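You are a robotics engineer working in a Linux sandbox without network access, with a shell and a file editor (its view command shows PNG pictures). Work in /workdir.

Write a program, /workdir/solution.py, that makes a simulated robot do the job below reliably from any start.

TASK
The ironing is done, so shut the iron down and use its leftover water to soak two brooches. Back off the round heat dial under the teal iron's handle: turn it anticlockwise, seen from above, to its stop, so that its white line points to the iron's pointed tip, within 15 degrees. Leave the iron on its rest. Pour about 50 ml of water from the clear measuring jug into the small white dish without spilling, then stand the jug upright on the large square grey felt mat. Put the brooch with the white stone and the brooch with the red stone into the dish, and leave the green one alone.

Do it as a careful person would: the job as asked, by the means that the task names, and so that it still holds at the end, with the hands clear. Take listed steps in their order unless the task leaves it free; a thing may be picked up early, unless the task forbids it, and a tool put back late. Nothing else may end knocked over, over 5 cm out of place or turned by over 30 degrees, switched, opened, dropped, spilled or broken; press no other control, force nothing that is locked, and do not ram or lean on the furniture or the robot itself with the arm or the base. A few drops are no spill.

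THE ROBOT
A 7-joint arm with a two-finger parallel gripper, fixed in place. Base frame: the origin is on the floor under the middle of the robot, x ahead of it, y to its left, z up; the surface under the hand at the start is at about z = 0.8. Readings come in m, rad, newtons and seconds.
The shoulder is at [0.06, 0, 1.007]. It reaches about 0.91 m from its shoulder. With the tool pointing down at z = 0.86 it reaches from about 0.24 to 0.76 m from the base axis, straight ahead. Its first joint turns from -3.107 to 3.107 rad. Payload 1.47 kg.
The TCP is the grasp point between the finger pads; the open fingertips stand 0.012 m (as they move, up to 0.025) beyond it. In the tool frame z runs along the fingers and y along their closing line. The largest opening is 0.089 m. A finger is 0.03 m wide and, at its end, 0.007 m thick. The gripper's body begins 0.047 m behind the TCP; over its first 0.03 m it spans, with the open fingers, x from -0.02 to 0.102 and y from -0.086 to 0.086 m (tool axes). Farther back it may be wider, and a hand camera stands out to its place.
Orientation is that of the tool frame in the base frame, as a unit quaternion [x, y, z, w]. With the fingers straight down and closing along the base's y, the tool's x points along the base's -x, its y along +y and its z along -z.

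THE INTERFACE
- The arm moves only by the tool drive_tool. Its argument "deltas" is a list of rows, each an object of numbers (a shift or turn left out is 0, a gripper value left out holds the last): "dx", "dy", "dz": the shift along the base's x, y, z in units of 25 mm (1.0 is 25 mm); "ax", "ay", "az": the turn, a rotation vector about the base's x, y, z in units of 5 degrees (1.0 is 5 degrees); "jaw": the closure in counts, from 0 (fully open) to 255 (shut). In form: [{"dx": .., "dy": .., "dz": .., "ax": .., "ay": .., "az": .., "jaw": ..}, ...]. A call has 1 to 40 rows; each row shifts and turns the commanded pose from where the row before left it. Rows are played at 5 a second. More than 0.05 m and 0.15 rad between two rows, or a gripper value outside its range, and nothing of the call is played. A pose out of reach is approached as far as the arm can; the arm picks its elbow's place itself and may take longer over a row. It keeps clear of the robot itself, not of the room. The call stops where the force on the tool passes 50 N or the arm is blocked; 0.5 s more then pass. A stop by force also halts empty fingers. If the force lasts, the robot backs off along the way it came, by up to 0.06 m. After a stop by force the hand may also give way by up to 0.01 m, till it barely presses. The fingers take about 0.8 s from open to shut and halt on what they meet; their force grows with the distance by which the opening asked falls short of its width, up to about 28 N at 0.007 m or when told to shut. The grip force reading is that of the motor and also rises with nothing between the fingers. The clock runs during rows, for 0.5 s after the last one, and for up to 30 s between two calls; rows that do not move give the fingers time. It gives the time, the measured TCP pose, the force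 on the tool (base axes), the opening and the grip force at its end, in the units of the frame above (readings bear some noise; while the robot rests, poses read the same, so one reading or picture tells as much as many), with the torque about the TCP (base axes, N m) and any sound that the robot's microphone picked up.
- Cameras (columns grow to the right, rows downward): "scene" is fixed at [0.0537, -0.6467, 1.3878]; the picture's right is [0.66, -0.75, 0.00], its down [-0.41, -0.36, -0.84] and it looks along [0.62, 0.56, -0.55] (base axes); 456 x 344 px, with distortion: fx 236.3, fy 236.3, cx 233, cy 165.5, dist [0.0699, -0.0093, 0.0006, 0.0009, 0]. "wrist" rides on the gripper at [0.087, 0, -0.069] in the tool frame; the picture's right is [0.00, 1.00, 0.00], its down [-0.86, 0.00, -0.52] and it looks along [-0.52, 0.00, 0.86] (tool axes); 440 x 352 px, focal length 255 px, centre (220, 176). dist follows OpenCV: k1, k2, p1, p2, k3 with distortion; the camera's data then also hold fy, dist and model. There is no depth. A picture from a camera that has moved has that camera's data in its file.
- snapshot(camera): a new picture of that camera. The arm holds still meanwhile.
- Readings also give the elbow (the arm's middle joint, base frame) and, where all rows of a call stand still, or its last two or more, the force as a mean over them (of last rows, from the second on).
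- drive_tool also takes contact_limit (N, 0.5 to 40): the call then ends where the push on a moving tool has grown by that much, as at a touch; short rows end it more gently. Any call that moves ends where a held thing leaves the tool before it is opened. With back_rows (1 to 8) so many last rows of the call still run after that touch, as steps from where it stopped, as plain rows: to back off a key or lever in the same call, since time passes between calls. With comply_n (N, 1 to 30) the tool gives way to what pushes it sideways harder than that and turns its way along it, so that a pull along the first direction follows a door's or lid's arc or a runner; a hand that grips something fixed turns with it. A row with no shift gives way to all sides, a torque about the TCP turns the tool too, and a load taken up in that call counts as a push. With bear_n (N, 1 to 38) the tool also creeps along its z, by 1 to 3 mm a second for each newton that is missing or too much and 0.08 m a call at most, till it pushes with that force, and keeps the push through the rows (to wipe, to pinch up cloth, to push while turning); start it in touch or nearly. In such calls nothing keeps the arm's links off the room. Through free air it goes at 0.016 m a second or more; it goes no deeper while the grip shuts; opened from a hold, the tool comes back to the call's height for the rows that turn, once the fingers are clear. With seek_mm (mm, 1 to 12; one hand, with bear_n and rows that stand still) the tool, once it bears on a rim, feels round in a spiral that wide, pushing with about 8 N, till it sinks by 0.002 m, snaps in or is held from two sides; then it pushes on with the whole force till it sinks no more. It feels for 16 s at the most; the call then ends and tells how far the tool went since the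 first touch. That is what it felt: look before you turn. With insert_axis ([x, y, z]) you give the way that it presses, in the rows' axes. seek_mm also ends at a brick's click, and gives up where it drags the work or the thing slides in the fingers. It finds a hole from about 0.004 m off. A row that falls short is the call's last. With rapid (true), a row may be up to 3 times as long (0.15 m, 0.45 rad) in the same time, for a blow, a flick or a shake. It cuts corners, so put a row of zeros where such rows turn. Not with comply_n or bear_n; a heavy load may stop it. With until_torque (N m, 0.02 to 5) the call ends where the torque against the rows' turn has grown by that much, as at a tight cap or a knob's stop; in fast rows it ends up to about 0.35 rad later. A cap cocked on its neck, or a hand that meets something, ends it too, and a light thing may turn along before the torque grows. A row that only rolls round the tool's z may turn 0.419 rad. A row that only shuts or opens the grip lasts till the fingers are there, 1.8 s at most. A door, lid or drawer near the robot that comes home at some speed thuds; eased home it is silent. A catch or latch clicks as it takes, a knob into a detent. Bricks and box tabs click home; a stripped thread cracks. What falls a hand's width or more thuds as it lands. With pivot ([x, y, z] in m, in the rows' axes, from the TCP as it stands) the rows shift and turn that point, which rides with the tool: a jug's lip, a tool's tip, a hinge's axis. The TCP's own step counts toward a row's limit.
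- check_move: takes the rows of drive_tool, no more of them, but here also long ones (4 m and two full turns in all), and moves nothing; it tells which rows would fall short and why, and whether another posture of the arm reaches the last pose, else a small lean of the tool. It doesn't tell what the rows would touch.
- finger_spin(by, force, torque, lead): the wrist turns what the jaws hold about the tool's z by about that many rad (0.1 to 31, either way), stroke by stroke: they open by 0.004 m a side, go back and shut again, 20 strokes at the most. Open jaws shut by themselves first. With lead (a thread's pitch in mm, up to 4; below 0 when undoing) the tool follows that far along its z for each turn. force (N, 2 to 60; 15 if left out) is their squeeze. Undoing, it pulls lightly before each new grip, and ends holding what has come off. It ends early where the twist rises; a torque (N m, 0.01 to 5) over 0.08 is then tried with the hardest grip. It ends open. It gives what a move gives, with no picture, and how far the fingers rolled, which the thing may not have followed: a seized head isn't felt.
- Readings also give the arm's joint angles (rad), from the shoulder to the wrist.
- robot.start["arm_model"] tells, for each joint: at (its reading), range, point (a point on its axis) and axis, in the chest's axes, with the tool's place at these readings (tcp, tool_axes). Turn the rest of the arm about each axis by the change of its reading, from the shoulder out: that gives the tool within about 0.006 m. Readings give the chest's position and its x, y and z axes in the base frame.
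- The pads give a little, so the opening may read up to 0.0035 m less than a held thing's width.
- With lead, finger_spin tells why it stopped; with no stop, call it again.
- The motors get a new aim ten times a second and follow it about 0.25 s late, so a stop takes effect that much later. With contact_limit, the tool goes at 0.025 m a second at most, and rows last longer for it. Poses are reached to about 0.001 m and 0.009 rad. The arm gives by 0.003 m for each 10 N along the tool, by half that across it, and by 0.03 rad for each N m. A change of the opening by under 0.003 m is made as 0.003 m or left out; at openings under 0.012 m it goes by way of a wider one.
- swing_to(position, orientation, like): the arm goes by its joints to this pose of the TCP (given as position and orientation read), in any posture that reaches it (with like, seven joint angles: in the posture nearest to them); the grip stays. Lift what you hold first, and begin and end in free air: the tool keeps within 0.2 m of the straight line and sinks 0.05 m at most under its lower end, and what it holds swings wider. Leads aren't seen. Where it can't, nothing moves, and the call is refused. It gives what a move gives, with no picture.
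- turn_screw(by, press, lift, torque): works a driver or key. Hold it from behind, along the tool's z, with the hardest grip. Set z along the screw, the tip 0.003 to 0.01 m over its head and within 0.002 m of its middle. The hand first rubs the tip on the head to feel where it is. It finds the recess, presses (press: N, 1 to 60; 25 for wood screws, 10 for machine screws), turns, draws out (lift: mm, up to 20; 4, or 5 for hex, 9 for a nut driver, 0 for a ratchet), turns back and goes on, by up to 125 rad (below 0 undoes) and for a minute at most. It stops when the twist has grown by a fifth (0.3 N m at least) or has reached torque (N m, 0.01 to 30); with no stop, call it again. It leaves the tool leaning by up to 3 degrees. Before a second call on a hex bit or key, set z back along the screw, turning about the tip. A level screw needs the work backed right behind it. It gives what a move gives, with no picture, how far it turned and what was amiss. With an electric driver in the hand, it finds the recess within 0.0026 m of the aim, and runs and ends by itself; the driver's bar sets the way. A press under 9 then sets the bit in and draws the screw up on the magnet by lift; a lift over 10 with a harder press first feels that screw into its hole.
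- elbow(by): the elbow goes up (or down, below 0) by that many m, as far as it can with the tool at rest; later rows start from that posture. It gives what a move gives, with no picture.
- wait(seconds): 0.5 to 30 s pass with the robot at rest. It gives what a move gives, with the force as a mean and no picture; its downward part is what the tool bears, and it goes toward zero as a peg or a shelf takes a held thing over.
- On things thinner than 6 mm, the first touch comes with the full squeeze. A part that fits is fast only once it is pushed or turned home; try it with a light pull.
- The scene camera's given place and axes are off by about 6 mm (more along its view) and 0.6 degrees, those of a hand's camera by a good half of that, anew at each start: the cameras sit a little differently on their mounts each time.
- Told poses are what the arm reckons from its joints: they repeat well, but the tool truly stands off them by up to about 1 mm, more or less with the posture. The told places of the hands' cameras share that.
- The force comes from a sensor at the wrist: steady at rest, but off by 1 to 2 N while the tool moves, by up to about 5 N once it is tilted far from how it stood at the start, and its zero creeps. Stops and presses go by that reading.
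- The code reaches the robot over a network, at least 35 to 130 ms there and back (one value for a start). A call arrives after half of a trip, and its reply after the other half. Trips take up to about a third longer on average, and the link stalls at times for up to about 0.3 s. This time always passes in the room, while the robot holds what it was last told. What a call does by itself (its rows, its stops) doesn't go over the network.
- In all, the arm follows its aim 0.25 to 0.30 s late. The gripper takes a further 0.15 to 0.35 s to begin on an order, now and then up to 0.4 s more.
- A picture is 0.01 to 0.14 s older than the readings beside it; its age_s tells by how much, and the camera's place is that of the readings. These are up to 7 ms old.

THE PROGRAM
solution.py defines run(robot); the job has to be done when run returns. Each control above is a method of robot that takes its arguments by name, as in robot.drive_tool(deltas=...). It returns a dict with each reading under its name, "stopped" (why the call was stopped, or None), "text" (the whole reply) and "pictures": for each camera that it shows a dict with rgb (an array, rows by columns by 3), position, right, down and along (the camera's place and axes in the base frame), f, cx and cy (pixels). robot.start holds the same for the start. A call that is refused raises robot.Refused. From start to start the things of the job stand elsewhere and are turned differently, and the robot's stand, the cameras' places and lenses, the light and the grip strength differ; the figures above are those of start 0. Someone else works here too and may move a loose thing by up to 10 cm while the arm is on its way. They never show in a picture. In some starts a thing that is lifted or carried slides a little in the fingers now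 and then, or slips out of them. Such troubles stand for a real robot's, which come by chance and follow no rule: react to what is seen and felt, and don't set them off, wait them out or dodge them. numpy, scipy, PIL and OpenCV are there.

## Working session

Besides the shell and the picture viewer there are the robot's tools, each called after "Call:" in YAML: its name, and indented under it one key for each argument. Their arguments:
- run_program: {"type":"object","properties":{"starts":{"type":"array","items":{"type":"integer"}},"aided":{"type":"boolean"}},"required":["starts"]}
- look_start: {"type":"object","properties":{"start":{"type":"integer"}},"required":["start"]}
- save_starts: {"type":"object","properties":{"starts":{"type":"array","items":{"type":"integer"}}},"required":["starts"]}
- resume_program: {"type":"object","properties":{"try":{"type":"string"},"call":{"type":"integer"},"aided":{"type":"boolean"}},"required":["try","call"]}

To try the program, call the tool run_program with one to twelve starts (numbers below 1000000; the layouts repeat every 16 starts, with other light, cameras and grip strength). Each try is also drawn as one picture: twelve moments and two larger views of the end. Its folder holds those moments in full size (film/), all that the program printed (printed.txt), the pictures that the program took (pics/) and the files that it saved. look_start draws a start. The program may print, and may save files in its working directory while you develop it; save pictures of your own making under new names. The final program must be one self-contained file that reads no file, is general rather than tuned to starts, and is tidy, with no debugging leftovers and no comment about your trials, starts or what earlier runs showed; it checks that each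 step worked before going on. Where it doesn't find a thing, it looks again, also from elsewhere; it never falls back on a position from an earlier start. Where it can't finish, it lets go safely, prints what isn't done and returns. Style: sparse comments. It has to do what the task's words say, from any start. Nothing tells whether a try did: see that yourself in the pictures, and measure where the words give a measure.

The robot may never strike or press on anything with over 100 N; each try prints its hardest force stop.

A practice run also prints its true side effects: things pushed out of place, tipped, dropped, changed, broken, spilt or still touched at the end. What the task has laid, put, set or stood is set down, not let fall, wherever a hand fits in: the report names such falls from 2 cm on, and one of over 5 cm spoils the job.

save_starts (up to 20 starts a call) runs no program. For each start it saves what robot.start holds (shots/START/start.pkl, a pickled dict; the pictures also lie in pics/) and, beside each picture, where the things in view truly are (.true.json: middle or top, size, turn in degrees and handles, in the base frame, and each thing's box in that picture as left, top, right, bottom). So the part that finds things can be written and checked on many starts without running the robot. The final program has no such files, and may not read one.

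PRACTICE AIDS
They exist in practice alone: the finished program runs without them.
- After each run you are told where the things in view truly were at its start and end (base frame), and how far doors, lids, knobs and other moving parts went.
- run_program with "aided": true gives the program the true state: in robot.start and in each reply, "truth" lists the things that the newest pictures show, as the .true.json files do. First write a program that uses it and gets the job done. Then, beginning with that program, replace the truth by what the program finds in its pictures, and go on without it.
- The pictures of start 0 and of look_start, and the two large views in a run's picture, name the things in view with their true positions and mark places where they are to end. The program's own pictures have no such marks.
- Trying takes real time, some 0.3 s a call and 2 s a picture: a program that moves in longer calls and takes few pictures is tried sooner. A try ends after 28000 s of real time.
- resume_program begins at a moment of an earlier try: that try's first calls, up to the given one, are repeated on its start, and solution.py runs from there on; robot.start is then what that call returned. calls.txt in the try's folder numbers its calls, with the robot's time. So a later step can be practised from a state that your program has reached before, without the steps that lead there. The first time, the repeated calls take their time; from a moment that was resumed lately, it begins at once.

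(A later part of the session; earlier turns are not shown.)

```bash
cd /workdir && ls && wc -l src/*.py && cat src/a_base.py src/b_arm.py
```

```text
__pycache__
dev
mk.sh
out
pics
runs
shots
solution.py
src
start0
  179 src/a_base.py
  167 src/b_arm.py
  165 src/c_picture.py
  285 src/d_things.py
  692 src/e_job.py
 1488 total
"""Turn the iron's dial off, pour 50 ml into the dish, park the jug and soak two brooches."""
import itertools

import cv2
import numpy as np
from scipy import ndimage
from scipy.spatial.transform import Rotation

UP = np.array([0.0, 0.0, 1.0])
TABLE = 0.8
MAT_TOP = TABLE + 0.012
MAT_HALF = 0.265
SHOULDER = np.array([0.06, 0.0, 1.007])
CAMERA_AT = np.array([0.087, 0.0, -0.069])
CAMERA_AXES = np.array([[0.0, -0.856, -0.517], [1.0, 0.0, 0.0], [0.0, -0.517, 0.856]])
CAMERA_PITCH = 31.1
FULL_OPENING = 0.0888


class Unfinished(Exception):
    """A step of the job could not be done."""


class Slipped(Unfinished):
    """The held thing left the fingers."""


# ---------------------------------------------------------------- geometry

def turn(vector):
    return Rotation.from_rotvec(vector).as_matrix()


def turn_between(a, b):
    return Rotation.from_matrix(b @ np.swapaxes(a, -1, -2)).as_rotvec()


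def rot_x(degrees):
    return turn([np.radians(degrees), 0, 0])


def rot_y(degrees):
    return turn([0, np.radians(degrees), 0])


def rot_z(degrees):
    return turn([0, 0, np.radians(degrees)])


def heading(degrees):
    a = np.radians(degrees)
    return np.stack([np.cos(a), np.sin(a), 0 * a], -1)


def bearing(vector):
    return np.degrees(np.arctan2(vector[1], vector[0]))


def wrap(degrees):
    return (degrees + 180) % 360 - 180


def norm(v):
    return np.linalg.norm(v, axis=-1)


def at_height(point, z):
    return np.array([point[0], point[1], z])


def tool_axes(yaw, lean=0.0):
    """Fingers lean from straight down towards the heading yaw; the camera is on that side."""
    return rot_z(yaw) @ rot_y(-lean) @ np.diag([1.0, -1.0, -1.0])


def camera_pose(target, distance, yaw, pitch):
    """Tool pose at which the wrist camera looks at target, pitch degrees off the vertical."""
    axes = tool_axes(yaw, pitch + CAMERA_PITCH)
    return np.asarray(target) - axes @ (CAMERA_AT + distance * CAMERA_AXES[:, 2]), axes


def fingertip(opening):
    """How far the fingertips stand beyond the TCP."""
    return np.sqrt(0.055 ** 2 - (0.0355 - (FULL_OPENING - opening) / 2) ** 2) - 0.030


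def line(start, end, step, angle=5.0, ease=True):
    """Poses from start (left out) to end."""
    shift, spin = end[0] - start[0], turn_between(start[1], end[1])
    count = max(1.0, norm(shift) / step, np.degrees(norm(spin)) / angle)
    count = int(np.ceil(count * (1.5 if ease else 1.0) - 1e-6))
    t = np.arange(1, count + 1) / count
    if ease:
        t = t * t * (3 - 2 * t)
    return [(start[0] + u * shift, turn(u * spin) @ start[1]) for u in t]


def shifted(pose, shift):
    return pose[0] + shift, pose[1]


def backed(pose, distance):
    return shifted(pose, -distance * pose[1][:, 2])


def compose(a, b):
    return a[0] + a[1] @ b[0], a[1] @ b[1]


def inverse(pose):
    return -pose[1].T @ pose[0], pose[1].T


class Kinematics:
    """The arm's model; all methods work on stacks of postures."""

    def __init__(self, start):
        model, chest = start["arm_model"], np.array(start["chest position"])
        self.zero = np.array(model["at"])
        self.limits = np.array(model["range"]) + [0.15, -0.15]
        self.points = np.array(model["point"]) + chest
        self.axes = np.array(model["axis"]) / norm(np.array(model["axis"]))[:, None]
        self.tcp = np.array(model["tcp"]) + chest
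        self.tool = Rotation.from_matrix(np.array(model["tool_axes"]).T).as_matrix()
        self.skew = np.cross(np.eye(3), self.axes[:, None])

    def forward(self, q):
        d = (q - self.zero)[..., None, None]
        turns = np.eye(3) + np.sin(d) * self.skew + (1 - np.cos(d)) * (self.skew @ self.skew)
        frame, shift = np.tile(np.eye(3), (len(q), 1, 1)), np.zeros((len(q), 3))
        points, axes = np.empty((2, len(q), 7, 3))
        for i in range(7):
            points[:, i], axes[:, i] = frame @ self.points[i] + shift, frame @ self.axes[i]
            frame = frame @ turns[:, i]
            shift = points[:, i] - frame @ self.points[i]
        return frame @ self.tcp + shift, frame @ self.tool, points, axes

    def converge(self, q, position, axes, rounds, elbow_up=False):
        """Least-motion inverse kinematics, as the arm does it. Returns postures and misses."""
        for i in range(rounds + 1):
            tcp, tool, points, joint_axes = self.forward(q)
            miss = np.hstack([position - tcp, 0.3 * turn_between(tool, axes)])
            if i == rounds:
                return q, norm(miss)
            jac = np.concatenate([np.cross(joint_axes, tcp[:, None] - points), 0.3 * joint_axes], 2)
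            solver = jac @ np.linalg.inv(np.swapaxes(jac, 1, 2) @ jac + 2e-5 * np.eye(6))
            wish = np.zeros_like(q)
            if elbow_up and i < rounds - 4:
                wish[:, 2] = -0.5 * q[:, 2]
            step = wish + np.einsum("nij,nj->ni", solver, miss - np.einsum("nij,ni->nj", jac, wish))
            step *= np.minimum(1, 0.4 / (np.abs(step).max(1, keepdims=True) + 1e-9))
            q = np.clip(q + step, *self.limits.T)

    def postures(self, poses):
        """The best elbow-up posture for each pose, or NaN where there is none."""
        seeds = np.array([[0, 0.3, 0, 1.6, j5, 1.3, j7] for j5 in (0, -1.2, 1.2) for j7 in (0, -2, 2)])
        position = np.repeat([p for p, _ in poses], len(seeds), 0)
        axes = np.repeat([a for _, a in poses], len(seeds), 0)
        q = np.tile(seeds, (len(poses), 1))
        q[:, 0] = np.arctan2(position[:, 1], position[:, 0] - SHOULDER[0])
        q, miss = self.converge(q, position, axes, 30, elbow_up=True)
        cost = np.abs(q) @ [0, 0, 2, 0, 0.3, 0, 0.1] + 2.0 * (q[:, 5] < 0)
        cost[(miss > 5e-4) | (q[:, 3] < 0.65) | (np.abs(q[:, 2]) > 0.5)] = np.inf
        cost, q = cost.reshape(len(poses), -1), q.reshape(len(poses), -1, 7)
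        best = q[np.arange(len(poses)), cost.argmin(1)]
        best[np.isinf(cost.min(1))] = np.nan
        return best

    def track(self, q, position, axes):
        """Postures along a stack of paths, as the arm would follow them, and which paths it can follow."""
        trail, good = [], ~np.isnan(q[:, 0])
        q = np.nan_to_num(q, nan=0.5)
        for i in range(position.shape[1]):
            before, (q, miss) = q, self.converge(q, position[:, i], axes[:, i], 3)
            good &= (miss < 1e-3) & (np.abs(q - before).max(1) < 0.45) & (q[:, 3] > 0.6) & (q[:, 5] > 0.2)
            trail.append(q)
            if not good.any():
                break
        return np.stack(trail, 1), good


# ---------------------------------------------------------------- the room and the arm

def box(centre, half, yaw=0.0):
    axes = rot_z(yaw)

    def distance(points):
        over = np.abs((points - centre) @ axes) - half
        return norm(np.maximum(over, 0)) + np.minimum(over.max(-1), 0)
    return distance


def post(centre, radius, top):
    def distance(points):
        over = np.stack([norm(points[..., :2] - centre[:2]) - radius, points[..., 2] - top], -1)
        return norm(np.maximum(over, 0)) + np.minimum(over.max(-1), 0)
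    return distance


def side_wall(y):
    return lambda points: y - points[..., 1]


def hand_balls(opening):
    """Balls (x, y, z, radius) that cover the hand, in the tool frame."""
    y, tip = opening / 2, fingertip(opening)
    pairs = [(0.008, y + 0.002, tip - 0.007, 0.007), (-0.008, y + 0.002, tip - 0.007, 0.007),
             (0, y + 0.006, tip - 0.03, 0.016), (0, 0.03 + 0.7 * y, -0.055, 0.022), (0, 0.025, -0.095, 0.036)]
    single = [(0, 0, -0.14, 0.05), (0, 0, -0.19, 0.048), (0, 0, -0.25, 0.052), (-0.04, 0, -0.11, 0.025),
              (0.092, 0, -0.078, 0.024), (0.06, 0, -0.115, 0.016)]
    return np.array(pairs + [(x, -y, z, r) for x, y, z, r in pairs] + single)


class Arm:
    """Moves the robot, keeps track of the commanded pose and knows what is in the way."""

    def __init__(self, robot):
        self.robot, self.model = robot, Kinematics(robot.start)
        self.read(robot.start)
        self.aim = self.pose
        self.mount = np.zeros(6)
        self.room = {"table": lambda points: points[..., 2] - TABLE,
                     "column": post(SHOULDER, 0.085, SHOULDER[2] + 0.06)}

    def read(self, reply):
        self.reply = reply
        self.pose = np.array(reply["position"]), Rotation.from_quat(reply["orientation"]).as_matrix()
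        self.joints = np.array(reply["joint angles"])
        self.opening = reply["grip_width"]
        return reply

    def clearance(self, q, opening=None, load=None, ignore=()):
        """For each posture, the least gap between the room and the arm with its load (tool frame points)."""
        tcp, tool, joints, _ = self.model.forward(q)
        balls = hand_balls(self.opening if opening is None else opening)
        if load is not None:
            balls = np.vstack([balls, np.c_[load, np.zeros(len(load))]])
        share = np.linspace(0.25, 1, 5)[:, None]
        points = np.hstack([tcp[:, None] + balls[:, :3] @ np.swapaxes(tool, 1, 2),
                            joints[:, 3:4] * (1 - share) + joints[:, 5:6] * share])
        radii = np.r_[balls[:, 3], [0.06] * len(share)]
        return np.min([(distance(points) - radii).min(1)
                       for name, distance in self.room.items() if not name.startswith(ignore)], 0)

    def rehearse(self, paths, start=None, **body):
        """The least gap along each of some equally long paths (-1: out of reach), and the postures on them."""
        q = self.model.postures([path[0] for path in paths]) if start is None else np.tile(start, (len(paths), 1))
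        trail, good = self.model.track(q, *(np.array([[pose[i] for pose in path] for path in paths]) for i in (0, 1)))
        return np.array([self.clearance(t, **body).min() if ok else -1 for t, ok in zip(trail, good)]), trail

    def accepts(self, poses):
        """Whether the robot itself expects to reach all of the poses."""
        keep = np.unique(np.linspace(len(poses) - 1, 0, 40).round().astype(int))
        return "would fall short" not in self.robot.check_move(deltas=self.rows([poses[i] for i in keep]))["text"]

    def rows(self, poses, jaw=None):
        rows = []
        for a, b in zip([self.aim] + poses, poses):
            step = np.r_[(b[0] - a[0]) / 0.025, np.degrees(turn_between(a[1], b[1])) / 5]
            rows.append(dict(zip(("dx", "dy", "dz", "ax", "ay", "az"), step.tolist())))
            if jaw is not None:
                rows[-1]["jaw"] = jaw
        return rows

    def follow(self, poses, jaw=None, **options):
        """Drive through the poses. Returns why the arm stopped early, or None."""
        size = int(np.ceil(len(poses) / np.ceil(len(poses) / 40)))
        for i in range(0, len(poses), size):
            part = poses[i:i + size]
            reply = self.read(self.robot.drive_tool(deltas=self.rows(part, jaw), **options))
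            if reply["stopped"]:
                self.aim = self.pose
                return reply["stopped"]
            self.aim = part[-1]
            if norm(self.pose[0] - self.aim[0]) > 0.015:
                raise Unfinished("the arm could not follow its path")
        return None

    def move(self, pose, step=0.02, angle=5.0, jaw=None):
        stopped = self.follow(line(self.aim, pose, step, angle), jaw)
        if stopped:
            raise Unfinished(f"the arm was stopped: {stopped}")

    def feel(self, pose, step=0.001, limit=4.0):
        """Creep towards the pose. Returns whether something was touched on the way."""
        return self.follow(line(self.aim, pose, step, 2.0, ease=False), contact_limit=limit) is not None

    def grip(self, opening):
        jaw = int(round(255 * (1 - np.clip(opening / FULL_OPENING, 0, 1))))
        self.follow([self.aim] * 2, jaw)
        return self.opening

    def rest(self, seconds=1.0):
        """Stand still. Returns the weight on the tool."""
        return -self.read(self.robot.wait(seconds=seconds))["mean force"][2]

    def routes(self, goal):
        """Lists of postures to swing through, on clear ways to the goal posture."""
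        ends = np.array([self.joints, goal])
        needed = min(0.025, self.clearance(ends).min() - 0.004)
        tcp, tool = self.model.forward(ends)[:2]
        raised = ends
        for share in (0.3, 0.6, 1.0):
            inwards = (at_height([0.42, 0.05], 0) - tcp) * [0.2, 0.2, 0]
            raised = self.model.converge(raised, tcp + share * (inwards + 0.15 * UP), tool, 6)[0]
        first, last = (np.array([0.2, -0.3, 0, 1.9, 0, 1.4, q[6]]) for q in ends)
        for vias in ([], [raised[0]], [raised[1]], list(raised), [first], [last], [first, last],
                     [raised[0], first], [last, raised[1]], [raised[0], first, last, raised[1]]):
            stops = [ends[0]] + vias + [goal]
            path = np.vstack([np.linspace(a, b, 25) for a, b in zip(stops, stops[1:])])
            if self.clearance(path).min() >= needed:
                yield stops[1:]

    def swing(self, q):
        tcp, tool = (part[0] for part in self.model.forward(q[None])[:2])
        try:
            self.read(self.robot.swing_to(position=tcp.tolist(), like=q.tolist(),
                                          orientation=Rotation.from_matrix(tool).as_quat().tolist()))
        except self.robot.Refused:
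            return False
        self.aim = self.pose if self.reply["stopped"] else (tcp, tool)
        if self.reply["stopped"]:
            raise Unfinished(f"the arm was stopped: {self.reply['stopped']}")
        return True

    def travel(self, pose, posture=None):
        """Swing the empty hand to the pose. Returns False where there is no clear way."""
        goal = self.model.postures([pose])[0] if posture is None else posture
        if np.isnan(goal[0]) or self.clearance(goal[None])[0] < 0.005:
            return False
        for _ in range(3):
            route = next((r for r in self.routes(goal) if self.swing(r[0])), None)
            if route is None:
                return False
            if all(self.swing(q) for q in route[1:]):
                return True
        return False

    def look(self):
        return Picture(self.robot.snapshot(camera="wrist")["pictures"]["wrist"], self.mount, self.opening)

    def imagine(self, pose, opening):
        """A stand-in for the picture from a tool pose, to tell what would be in view."""
        data = dict(self.robot.start["pictures"]["wrist"], position=pose[0] + pose[1] @ CAMERA_AT)
        data.update(zip(("right", "down", "along"), (pose[1] @ CAMERA_AXES).T))
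        return Picture(data, self.mount, opening)
```

```bash
cd /workdir && cat src/e_job.py
```

```text
# ---------------------------------------------------------------- poses for the work

WANTED_ML = 50.0
WALL_GRIP = 0.006
CENTRE = np.array([0.42, 0.05, TABLE])
SURVEY = [camera_pose([x, y, TABLE], distance, 0, pitch) for x, y, distance, pitch in (
    (0.29, 0.1, 0.5, -26), (0.56, -0.12, 0.48, 0), (0.54, 0.31, 0.48, 0), (0.42, 0.36, 0.45, -12),
    (0.66, 0.36, 0.44, 10), (0.3, -0.2, 0.45, -22), (0.72, -0.05, 0.42, 8), (0.48, 0.08, 0.42, -10))]

JUG_WALL = np.vstack([on_wall(np.arange(0, 360, 20.0), [0, 0.035, 0.07, 0.11, JUG_HEIGHT]), LIP])
JUG_HANDLE = np.array([(-x, y, z) for x in (0.06, 0.101) for y in (-0.01, 0.01) for z in (0.03, 0.085, 0.139)])
JUG_POINTS = np.vstack([JUG_WALL, JUG_HANDLE])
BROOCH_POINTS = BROOCH_RADIUS * heading(np.arange(0, 360, 60.0))


def views_of(place, distance):
    """Several tool poses from which to look at a place."""
    out = bearing(place - SHOULDER)
    return [camera_pose(place, distance * far, out + yaw, pitch) for far, yaw, pitch in (
        (1, 0, -15), (1, 45, 0), (1, -20, 10), (1.15, 50, 20), (1.2, -45, 0), (1.3, 0, -28), (1.3, 20, 25))]


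def fingers_at(point, yaw, lean, opening):
    """Tool pose that has the lowest edge of the fingertips at the point."""
    axes = tool_axes(yaw, lean)
    return point - axes @ [-0.015 * np.clip(lean / 12, -1, 1), 0, fingertip(opening)], axes


def pinch(angle, lean, side):
    """Tool pose, in the jug's frame, for a pinch of its wall so many degrees round from the spout."""
    depth = 0.024 - 0.03 * abs(np.sin(np.radians(lean)))
    axes = rot_z(angle) @ rot_y(3.0) @ rot_x(lean) @ np.array([[0, side, 0], [side, 0, 0], [0, 0, -1.0]])
    return heading(angle) * (JUG_RADIUS - 0.055 * depth) + (JUG_HEIGHT - depth) * UP, axes


def pouring(dish, spout, tilt):
    """Pose of the tilted jug with its lip low over the dish and its foot clear of the table."""
    t = np.radians(tilt)
    height = np.interp(tilt, [0, 15, 32], [0.042, 0.044, 0.024]) + JUG_HEIGHT * np.cos(t) - 0.019 * np.sin(t)
    axes = rot_z(spout) @ rot_y(tilt)
    return at_height(dish, TABLE + height) + 0.004 * heading(spout) - axes @ LIP, axes


def yaw_of(pose):
    return bearing(pose[1][:, 0])


def tilt_of(pose):
    return np.degrees(np.arctan2(-pose[1][2, 0], pose[1][2, 2]))


def alike(a, b):
    return norm(a[0] - b[0]) < 0.009 and norm(turn_between(a[1], b[1])) < np.radians(9)


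def in_tool(points, hold):
    return (points - hold[0]) @ hold[1]


# ---------------------------------------------------------------- the job

class Job:
    """Holds what is known of the room and does the steps."""

    def __init__(self, robot):
        self.arm = Arm(robot)
        self.room = self.arm.room
        self.dish = self.mat = self.iron = self.jug = self.marks = self.wall = None
        self.brooches, self.soaking = {}, 0
        self.water, self.tipped = None, False
        self.hold = self.load = None  # the tool's pose in the held thing's frame, and that thing's shape

    # ------------------------------------------------------------ looking

    def pictures(self, poses):
        for pose in poses:
            if self.arm.travel(pose):
                yield self.arm.look()

    def look_for(self, finder, poses, name):
        for picture in self.pictures(poses):
            found = finder(picture)
            if found is not None:
                return found
        raise Unfinished(f"could not find the {name}")

    def support(self, place):
        """The place, put down on the mat or the table."""
        on_mat = np.abs((place - self.mat[0]) @ rot_z(self.mat[1]))[:2].max() < MAT_HALF
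        return at_height(place, MAT_TOP if on_mat else TABLE)

    def note_dish(self, place):
        self.dish = place
        self.room["dish"] = post(place, DISH_RADIUS, DISH_TOP)

    def note_brooch(self, colour, place):
        self.brooches[colour] = place = self.support(place)
        self.room["brooch " + colour] = post(place, BROOCH_RADIUS, place[2] + 0.01)

    def note_iron(self, tip, nose):
        self.iron = tip, nose
        for name, start, end, width, top in (
                ("rest", -0.016, 0.285, 0.07, 0.006), ("nose", -0.005, 0.06, 0.035, 0.075),
                ("body", 0.06, 0.278, 0.058, 0.085), ("handle", 0.068, 0.25, 0.018, 0.16)):
            middle = at_height(tip, TABLE) - (start + end) / 2 * heading(nose)
            self.room["iron " + name] = box(middle, [(end - start) / 2, width, top], nose)

    def note_jug(self, foot, spout):
        foot = self.support(foot)
        self.jug = foot, rot_z(spout)
        self.room["jug body"] = post(foot + 0.005 * heading(spout), 0.066, foot[2] + JUG_HEIGHT)
        self.room["jug handle"] = box(foot - 0.08 * heading(spout), [0.021, 0.01, 0.139], spout)
        self.note_wall(max(self.wall, (foot + JUG_POINTS @ self.jug[1].T)[:, 1].max()))

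    def note_wall(self, y):
        """The space beyond the farthest thing on the table's left counts as wall."""
        self.wall = y
        self.room["wall"] = side_wall(y + 0.025)

    def survey(self):
        arm, best = self.arm, {}
        self.note_wall(max(0.48, arm.pose[0][1] + 0.06))
        self.room["unknown"] = box([0.85, 0.2, TABLE], [0.45, 0.6, 0.225])
        if arm.opening < FULL_OPENING - 0.002:
            arm.grip(FULL_OPENING)
        views = self.pictures(SURVEY)
        first = list(itertools.islice(views, 3))
        mount, fit = calibrate(first or [arm.look()])
        if fit > 0.8:
            arm.mount = mount
        needed = {"dish", "mat", "iron", "jug", "red", "white"}
        finders = {"dish": find_dish, "mat": find_mat, "iron": find_iron, "jug": find_jug}
        for count, picture in enumerate(itertools.chain([Picture(p.data, arm.mount) for p in first], views), 1):
            sights = [(name, finder(picture)) for name, finder in finders.items()]
            for name, found in sights + [(f[0], f[1:]) for f in find_brooches(picture) if f[0]]:
                if found is not None and (name not in best or found[-1] > best[name][-1]):
                    best[name] = found
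            bottle = find_bottle(picture)
            if bottle is not None:
                self.room["bottle"] = post(bottle, 0.06, TABLE + 0.23)
            if count >= len(first) and needed | {"green"} <= best.keys():
                break
        if needed - best.keys():
            raise Unfinished("could not find: " + ", ".join(sorted(needed - best.keys())))
        del self.room["unknown"]
        self.mat = best["mat"][:2]
        self.room["mat"] = box(at_height(self.mat[0], TABLE), [MAT_HALF, MAT_HALF, MAT_TOP - TABLE], self.mat[1])
        self.note_wall(0.45)
        self.note_dish(best["dish"][0])
        self.note_iron(*best["iron"][:2])
        self.note_jug(*best["jug"][:2])
        for colour in best.keys() & {"red", "white", "green"}:
            self.note_brooch(colour, best[colour][0])

    # ------------------------------------------------------------ the dial

    def see_dial(self):
        """The dial's place, its line's heading and the heading from which the hand gets at it."""
        for _ in range(3):
            tip, nose = self.iron
            middle = at_height(tip - 0.12 * heading(nose), TABLE + 0.05)
            above = [camera_pose(middle, 0.4, nose + 180, 0)] + SURVEY[2:]
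            self.note_iron(*self.look_for(find_iron, above, "iron")[:2])
            tip, nose = self.iron
            guess = at_height(tip - 0.149 * heading(nose), DIAL_TOP)
            side = min(nose - 90, nose + 90, key=lambda a: abs(wrap(a - bearing(guess - SHOULDER))))
            for picture in self.pictures(camera_pose(guess, d, side + a, p)
                                         for d, a, p in ((0.21, 0, 50), (0.23, -15, 46), (0.28, 5, 48))):
                found = find_dial(picture, guess)
                if found is not None and norm(found[0] - guess) < 0.025:
                    return found[0], found[1], side
                if found is not None:
                    break
        raise Unfinished("could not find the dial")

    def turn_dial(self):
        arm, unseen_stops = self.arm, 0
        for _ in range(5):
            dial, mark, side = self.see_dial()
            near = fingers_at(at_height(dial, IRON_DECK + 0.012) - 0.06 * heading(side), side, 82, 0.04)
            outside = shifted(near, 0.03 * UP - 0.02 * heading(side))
            if not arm.travel(outside):
                raise Unfinished("the dial is out of reach")
            arm.move(near, jaw=100)
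            found = find_dial(arm.look(), dial)
            if found is None or norm(found[0] - dial) > 0.008:
                arm.move(outside)
                continue
            mark = mark if found[1] is None else found[1]
            to_go = None if mark is None else (self.iron[1] - mark + 20) % 360 - 20
            stopped = self.wind_dial((dial + found[0]) / 2, side, to_go)
            arm.move(shifted(arm.aim, -0.035 * heading(side)), 0.01)
            arm.move(outside)
            found = find_dial(arm.look(), dial)
            if found is None or found[1] is None:
                unseen_stops += stopped
            elif abs(wrap(found[1] - self.iron[1])) < (9 if stopped else 4):
                return
            if unseen_stops == 3:
                return
        raise Unfinished("the dial is not at its stop")

    def wind_dial(self, dial, side, to_go):
        """Reach in under the handle and turn the dial stroke by stroke. Returns whether it met the stop."""
        arm = self.arm

        def pose(yaw, z, depth=0.006):
            return fingers_at(at_height(dial, z) + depth * heading(yaw), yaw, 82, 0.04)

        # The gap under the handle is narrow, so its floor is found by touch.
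        if arm.feel(pose(side, IRON_DECK + 0.006, -0.021), 0.005) \
                or not arm.feel(pose(side, IRON_DECK - 0.006, -0.021), 0.0007, 3):
            return False
        z = (arm.pose[0] + arm.pose[1] @ [-0.015, 0, fingertip(arm.opening)])[2] + 0.0025
        arm.move(pose(side, z, -0.021))
        if arm.feel(pose(side, z), 0.004, 5):
            return False
        # The torque reading drifts as the hand turns; only a short stroke can feel for the stop finely.
        strokes_to_make = [(14, 0.15)] * (25 if to_go is None else 2)
        if to_go is not None and to_go > 8:
            count = int(np.ceil((to_go - 4) / 36))
            strokes_to_make[:0] = [((to_go - 4) / count, 0.45)] * count
        stopped = False
        for sweep, torque in strokes_to_make:
            angles = side + sweep * np.linspace(-0.6, 0.4, int(sweep / 2) + 2)
            arm.move(pose(angles[0], z), angle=3.5)
            gripped = arm.grip(0.0365) > 0.038
            stopped = gripped and arm.follow([pose(a, z) for a in angles[1:]], until_torque=torque) is not None
            arm.grip(0.054)
            if stopped or not gripped:
                break
        arm.move(pose(side, z), angle=3.5)
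        return stopped

    # ------------------------------------------------------------ carrying

    def held_pose(self, measured=False):
        return compose(self.arm.pose if measured else self.arm.aim, inverse(self.hold))

    def in_hand(self, poses):
        return [compose(pose, self.hold) for pose in poses]

    def way_to(self, goal):
        """Poses that take the held thing upright to the goal, low and clear of all else; or None."""
        arm, start, load = self.arm, self.held_pose(), in_tool(self.load, self.hold)
        spin, out = wrap(yaw_of(goal) - yaw_of(start)), bearing(start[0] - SHOULDER)
        hubs = [[SHOULDER + r * heading(out + a)] for a in (10, 20, 0, -15) for r in (0.4, 0.5)]
        detours = [[]] + hubs + [[CENTRE]] + [hub + [CENTRE] for hub in hubs]
        needed = min(0.012, arm.clearance(arm.joints[None], load=load)[0] - 0.003)
        for level, vias, total in itertools.product((0.04, 0.065, 0.11, 0.17), detours,
                                                    (spin, spin - np.copysign(360, spin))):
            if abs(total) > 320:
                continue
            z = max(TABLE + level, min(start[0][2], goal[0][2]))
            places = np.array([start[0], *(at_height(via, z) for via in vias), goal[0]])
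            places[:, 2] = np.maximum(places[:, 2], z)
            lengths = np.r_[0, np.cumsum(norm(np.diff(places, axis=0)) + 1e-3)]
            begin, end = lengths[1] if vias else 0, lengths[-1]
            count = int(1.4 * max(end / 0.018, abs(total) / 4 * end / (end - begin), 2))
            s = end * (1 - np.cos(np.linspace(0, np.pi, count + 1))) / 2
            points = np.stack([np.interp(s, lengths, coordinate) for coordinate in places.T], 1)
            turns = yaw_of(start) + total * np.interp(s, [begin, end], [0, 1])
            across = [(point, rot_z(a)) for point, a in zip(points, turns)]
            way = line(start, across[0], 0.012, 4) + across[1:] + line(across[-1], goal, 0.012, 4)
            poses = self.in_hand(way)
            if arm.rehearse([poses[::2] + poses[-1:]], arm.joints, load=load)[0][0] >= needed and arm.accepts(poses):
                return way
        return None

    def carry(self, way):
        stopped = self.arm.follow(self.in_hand(way))
        if stopped:
            self.arm.rest()
        if self.arm.opening < (0.0015 if self.load is JUG_POINTS else 0.02):
            raise Slipped("a thing slipped out of the fingers")
        if stopped:
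            raise Unfinished(f"the arm was stopped: {stopped}")

    def carry_to_one_of(self, goals):
        way = next(filter(None, map(self.way_to, itertools.islice(goals, 12))), None)
        if way is not None:
            self.carry(way)
        return way is not None

    def release(self, opening):
        """Open the fingers and draw them back. Returns where the held thing was."""
        pose, self.hold = self.held_pose(True), None
        self.arm.grip(opening)
        self.arm.move(backed(self.arm.aim, 0.075), 0.012)
        return pose

    def face_dish(self, goals, look):
        """Carry the held thing to one of goals(), with the dish in view, wherever that now is."""
        last = self.dish
        guesses = [last + 0.09 * heading(a) for a in range(0, 360, 60)]
        for _ in range(12):
            picture = look() if self.carry_to_one_of(goals()) else None
            found = picture and find_dish(picture, around(last, 0.16))
            if found:
                shift = norm(found[0] - self.dish)
                self.note_dish(found[0])
                if shift < 0.01:
                    return picture
            elif guesses:
                self.note_dish(guesses.pop())
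            else:
                break
        self.note_dish(last)
        raise Unfinished("could not get to the dish")

    # ------------------------------------------------------------ taking and standing the jug

    def see_jug(self):
        """Find the standing jug from two sides. Returns the millilitres in it."""
        for _ in range(4):
            guess, pictures, finds = self.jug[0], [], []
< truncated lines 319-386 >
...er = self.see_jug()
            arm.grip(0.03)
            choices = itertools.islice(self.pinches(), doubts // 2 * 3, None)
            hold = next((h for h, q in choices if arm.travel(backed(compose(self.jug, h), 0.08), q)), None)
            if hold is None:
                raise Unfinished("the jug is out of reach")
            if not self.jug_stands(arm.look(), hold):
                doubts += 1
                continue
            grasp = compose(self.jug, hold)
            arm.move(backed(grasp, 0.06))
            if arm.feel(grasp, 0.005, 4) or not self.jug_stands(picture := arm.look(), hold):
                doubts += 1
            elif self.lift_jug(picture):
                return
            arm.move(backed(grasp, 0.08), 0.012)
        raise Unfinished("could not get hold of the jug")

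    def lift_jug(self, picture):
        """Pinch the wall between the fingers and lift. Returns whether the jug came along."""
        arm, empty = self.arm, self.arm.rest()
        self.marks, self.load = learn_marks(picture, self.jug), JUG_POINTS
        self.hold = compose(inverse(self.jug), arm.pose)
        if 0.0015 < arm.grip(0) < 0.014:
            arm.follow(line(arm.aim, shifted(arm.aim, 0.025 * UP), 0.004))
            grams = (arm.rest() - empty) / 0.00981
            self.track_jug()
            if arm.opening > 0.0015 and grams > JUG_GRAMS and self.held_pose()[0][2] > self.jug[0][2] + 0.012:
                del self.room["jug body"], self.room["jug handle"]
                self.water = np.median([self.water, jug_water([picture], self.jug), grams - JUG_GRAMS])
                return True
            arm.feel(shifted(arm.aim, -0.025 * UP), 0.002, 2)
        self.hold = None
        arm.grip(0.03)
        return False

    def track_jug(self):
        """Look how the jug now sits in the fingers."""
        picture = self.arm.look()
        pose, fit = fit_marks(picture, self.marks, self.held_pose(True), self.hold[0], HELD, 0.9)
        if fit > 0.35:
            self.hold = compose(inverse(pose), self.arm.pose)
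        return picture

    def look_past_jug(self):
        picture, (foot, axes) = self.track_jug(), self.held_pose()
        picture.hide(foot + JUG_WALL @ axes.T)
        picture.hide(foot + JUG_HANDLE @ axes.T)
        return picture

    def with_jug(self, step):
        """Do a step with the jug in hand, taking it again if it slips out or is stood down meanwhile."""
        for _ in range(5):
            try:
                if self.hold is None:
                    self.take_jug()
                if step():
                    return
            except Slipped:
                pose = self.release(self.arm.opening)
                self.note_jug(pose[0], yaw_of(pose))
        raise Unfinished("the jug does not stay in the fingers")

    def mat_spots(self):
        span = np.arange(-0.15, 0.151, 0.03)
        spots = self.mat[0] + np.array([(x, y, 0) for x in span for y in span]) @ rot_z(self.mat[1]).T
        space = np.min([norm((spots - place)[:, :2]) + (0.13 if name == "green" else 0)
                        for name, place in dict(self.brooches, dish=self.dish).items()], 0)
        return spots[np.argsort(norm(spots - SHOULDER) - 3 * np.minimum(space, 0.3))]

    def table_spots(self):
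        spots = CENTRE + np.array([(x, y, 0) for x in np.arange(-0.12, 0.16, 0.03) for y in np.arange(-0.2, 0.37, 0.03)])
        space = np.min([distance(spots) for name, distance in self.room.items() if name != "table"], 0)
        return spots[np.argsort(norm(spots - self.held_pose()[0]) + 9 * np.maximum(0.08 - space, 0))]

    def stand_jug(self, spots):
        """Set the jug down on one of the spots. Returns whether it is seen to stand there."""
        arm, spout = self.arm, yaw_of(self.held_pose())
        goals = [(spot + 0.028 * UP, rot_z(spout + a)) for spot in spots[:16]
                 for a in (0, 30, -30, 60, -60, 100, -100, 140, -140, 180)]
        paths = [self.in_hand([goal, shifted(goal, -0.035 * UP), shifted(goal, 0.06 * UP)]) for goal in goals]
        gaps = arm.rehearse(paths, load=in_tool(JUG_POINTS, self.hold), ignore=("mat", "table"))[0]
        if not self.carry_to_one_of(itertools.compress(goals, gaps > 0.02)):
            raise Unfinished("found no place to stand the jug")
        hanging = arm.rest()
        self.track_jug()
        spot, axes = self.support(self.held_pose()[0]), rot_z(yaw_of(self.held_pose()))
        for z, step in ((0.01, 0.003), (-0.012, 0.0008), (-0.016, 0.0008), (-0.02, 0.0008)):
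            if arm.feel(compose((spot + z * UP, axes), self.hold), step, 3.5) and arm.rest() < hanging - 1:
                break
        if arm.rest() > hanging - 1 and arm.opening > 0.0015:
            raise Unfinished("the jug did not come down on anything")
        hold, pose = self.hold, self.release(0.03)
        self.note_jug(pose[0], yaw_of(pose))
        if not self.jug_stands(arm.look(), hold):
            self.see_jug()
        return norm(self.jug[0] - spot) < 0.04

    def park_jug(self):
        self.with_jug(lambda: self.stand_jug(self.mat_spots()))

    # ------------------------------------------------------------ pouring

    def tip(self, tilt):
        """Tilt the jug over the dish, let the water run and come back. Returns the tilt reached, or None."""
        arm, home = self.arm, self.held_pose()
        spout = yaw_of(home)

        def tilting(a, b):
            return [pouring(self.dish, spout, t) for t in a + (b - a) * (1 - np.cos(np.linspace(0, np.pi, 22))) / 2]

        forth = line(home, pouring(self.dish, spout, 0), 0.018) + tilting(0, tilt - 6)[1:]
        if not arm.accepts(self.in_hand(forth + [pouring(self.dish, spout, tilt + 1)])):
            return None
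        self.tipped = True
        self.carry(forth)
        for _ in range(8):
            self.track_jug()
            short = tilt - tilt_of(self.held_pose(True))
            if short < 0.25:
                break
            goal = pouring(self.dish, spout, tilt_of(self.held_pose()) + (short - 1.5 if short > 2.5 else 0.85 * short))
            self.carry(line(self.held_pose(), goal, 0.003, 1.0))
        for _ in range(2):
            if tilt_of(self.held_pose(True)) < tilt + 0.7:
                arm.rest(0.8)
                self.track_jug()
        reached, back = tilt_of(self.held_pose(True)), tilting(tilt_of(self.held_pose()), 0)
        self.carry(back[1:] + line(back[-1], (home[0], back[-1][1]), 0.018))
        return reached

    def read_poured(self, picture, total):
        """Millilitres in the dish; where its water does not show, what has left the jug."""
        seen = dish_water(picture, self.dish)
        gone = total - jug_water([Picture(picture.data, self.arm.mount, self.arm.opening)], self.held_pose(True))
        return seen if seen > 10 or gone < 30 else gone

    def fill_dish(self):
        """Pour in steps, measuring after each. Returns False if the jug was stood down for a new grip."""
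        shunned, offset = [], 0.0

        def goals():
            return (pose for pose in self.pour_places(self.hold)
                    if all(abs(wrap(yaw_of(pose) - spout)) > 15 for spout in shunned))

        picture = self.face_dish(goals, self.look_past_jug)
        poured = dish_water(picture, self.dish) if self.tipped else 0.0
        total = self.water + poured
        for _ in range(14):
            if poured > WANTED_ML - 5:
                return True
            if JUG_HEIGHT - backed(self.hold, -fingertip(WALL_GRIP))[0][2] < 0.015:
                self.stand_jug(self.table_spots())
                return False
            reached = self.tip(tilt_that_keeps(total - (WANTED_ML if poured > 10 else 30)) + offset)
            if reached is None:
                shunned.append(yaw_of(self.held_pose()))
                self.face_dish(goals, self.look_past_jug)
                continue
            picture = self.look_past_jug()
            found = find_dish(picture, around(self.dish, 0.16))
            if found is None or norm(found[0] - self.dish) > 0.008:
                picture = self.face_dish(goals, self.look_past_jug)
            else:
                self.note_dish(found[0])
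            before, poured = poured, self.read_poured(picture, total)
            if poured > max(before + 3, 10):
                offset = reached - tilt_that_keeps(total - poured) - 0.1
            else:
                offset += 0.4 if poured > 10 else 0.8
        raise Unfinished("the dish did not fill")

    def pour(self):
        self.with_jug(self.fill_dish)

    # ------------------------------------------------------------ the brooches

    def spot_brooch(self, picture, colour):
        """Note the brooch's place if the picture shows it outside the dish. Returns whether it does."""
        guess, others = self.brooches[colour], [p for c, p in self.brooches.items() if c != colour]
        found = [f for f in find_brooches(picture, ground=guess[2]) if norm((f[1] - self.dish)[:2]) > DISH_RADIUS]
        faceless = [place for stone, place, fit in found if stone is None and fit > 1.5
                    and norm(place - guess) < 0.06 and all(norm(place - other) > 0.03 for other in others)]
        places = [place for stone, place, _ in found if stone == colour] + faceless
        if places:
            self.note_brooch(colour, places[0])
        return bool(places)

    def seek_brooch(self, colour):
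        views = views_of(self.brooches[colour], 0.3)[:3] + SURVEY
        return any(self.spot_brooch(picture, colour) for picture in self.pictures(views))

    def reach_over(self, colour):
        """Bring the open fingers over the brooch. Returns the heading and lean of the hand."""
        place = self.brooches[colour]
        options = [(bearing(place - SHOULDER) + a, lean) for lean in (0, 12, 24)
                   for a in (0, -30, 30, -60, 60, -90, 90, -130, 130)]
        paths = [[shifted(fingers_at(place, *option, 0.046), z * UP) for z in (0.07, 0.03, 0.001)] for option in options]
        gaps, trails = self.arm.rehearse(paths, opening=0.046, ignore=("mat", "table", "brooch " + colour))
        for i in [*np.flatnonzero(gaps > 0.008), *np.flatnonzero(gaps > 0.002)]:
            if self.arm.travel(paths[i][0], trails[i, 0]):
                return options[i]
        raise Unfinished(f"the {colour} brooch is out of reach")

    def take_brooch(self, colour):
        """Returns whether the brooch is in the fingers."""
        arm, guess = self.arm, self.brooches[colour]
        arm.grip(0.046)
        yaw, lean = self.reach_over(colour)
        in_view = self.spot_brooch(arm.look(), colour)
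        if not in_view and not self.seek_brooch(colour):
            raise Unfinished(f"could not find the {colour} brooch")
        place = self.brooches[colour]
        if norm(place - guess) > 0.011:
            return False
        if not in_view:
            yaw, lean = self.reach_over(colour)
        down = fingers_at(place, yaw, lean, arm.opening)
        arm.move(shifted(down, 0.025 * UP))
        if not arm.feel(shifted(down, 0.004 * UP), 0.004, 3):
            arm.feel(shifted(down, -0.006 * UP), 0.0008, 3)
        if abs(arm.pose[0][2] - down[0][2]) < 0.0035:
            arm.move(shifted(arm.aim, (fingertip(0.03) - fingertip(arm.opening) + 0.0008) * UP))
            if 0.025 < arm.grip(0) < 0.036:
                self.hold, self.load = compose(inverse((place, rot_z(yaw))), arm.aim), BROOCH_POINTS
                self.carry(line(self.held_pose(), (at_height(place, TABLE + 0.04), rot_z(yaw)), 0.006))
                del self.room["brooch " + colour]
                return True
            arm.grip(0.046)
        arm.move(shifted(down, 0.07 * UP))
        return False

    def lay_in_dish(self):
        arm = self.arm

        def goals():
            return ((self.dish + 0.02 * UP, rot_z(bearing(self.dish - SHOULDER) + a))
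                    for a in (0, 30, -30, 60, -60, 90, -90))

        self.face_dish(goals, arm.look)
        aside = heading(bearing(self.dish - SHOULDER)) * (0.015 if self.soaking else -0.015)
        spot = at_height(self.dish, DISH_FLOOR + 0.007) + aside, self.held_pose()[1]
        self.carry(line(self.held_pose(), shifted(spot, 0.025 * UP), 0.012))
        if arm.feel(compose(spot, self.hold), 0.002, 2):
            arm.move(shifted(arm.aim, 0.002 * UP))
        return self.release(max(arm.opening, 0.03) + 0.007)[0]

    def dish_shows(self, count):
        """Whether so many brooches are seen lying in the dish."""
        for picture in itertools.chain([self.arm.look()], self.pictures(views_of(self.dish, 0.19)[:3])):
            found = find_dish(picture, around(self.dish, 0.16))
            if found is not None:
                self.note_dish(found[0])
                if len(find_brooches(picture, around(self.dish, 0.035), DISH_FLOOR + 0.002, 0.8)) >= count:
                    return True
        return False

    def soak(self, colour):
        for _ in range(10):
            try:
                if not self.take_brooch(colour):
                    continue
                place = self.lay_in_dish()
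            except Slipped:
                place = self.release(self.arm.opening)[0]
            self.note_brooch(colour, place)
            if norm((place - self.dish)[:2]) < 0.075 \
                    and (self.dish_shows(self.soaking + 1) or not self.seek_brooch(colour)):
                self.soaking += 1
                del self.room["brooch " + colour]
                return
        raise Unfinished(f"could not put the {colour} brooch into the dish")

    # ------------------------------------------------------------ ending

    def retire(self):
        if not any(self.arm.travel(pose) for pose in SURVEY):
            raise Unfinished("found no way up for the hand")

    def let_go(self):
        arm = self.arm
        if self.hold is not None and self.load is JUG_POINTS:
            self.stand_jug(self.table_spots())
        elif self.hold is not None:
            arm.feel(shifted(arm.aim, -0.2 * UP), 0.003, 2)
            self.release(arm.opening + 0.01)
        else:
            arm.grip(arm.opening + 0.012)
            arm.feel(backed(arm.aim, 0.06), 0.005, 6)
        self.retire()


def run(robot):
    job = Job(robot)
    steps = [("look round", job.survey), ("turn the dial off", job.turn_dial), ("pour 50 ml", job.pour),
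             ("stand the jug on the mat", job.park_jug), ("soak the white brooch", lambda: job.soak("white")),
             ("soak the red brooch", lambda: job.soak("red")), ("clear the hand", job.retire)]
    for i, (_, step) in enumerate(steps):
        try:
            step()
        except (Unfinished, robot.Refused) as trouble:
            print(f"Stopped: {trouble}. Not done: " + "; ".join(name for name, _ in steps[i:]))
            try:
                job.let_go()
            except (Unfinished, robot.Refused) as further:
                print(f"The hand could not be cleared: {further}")
            return
```

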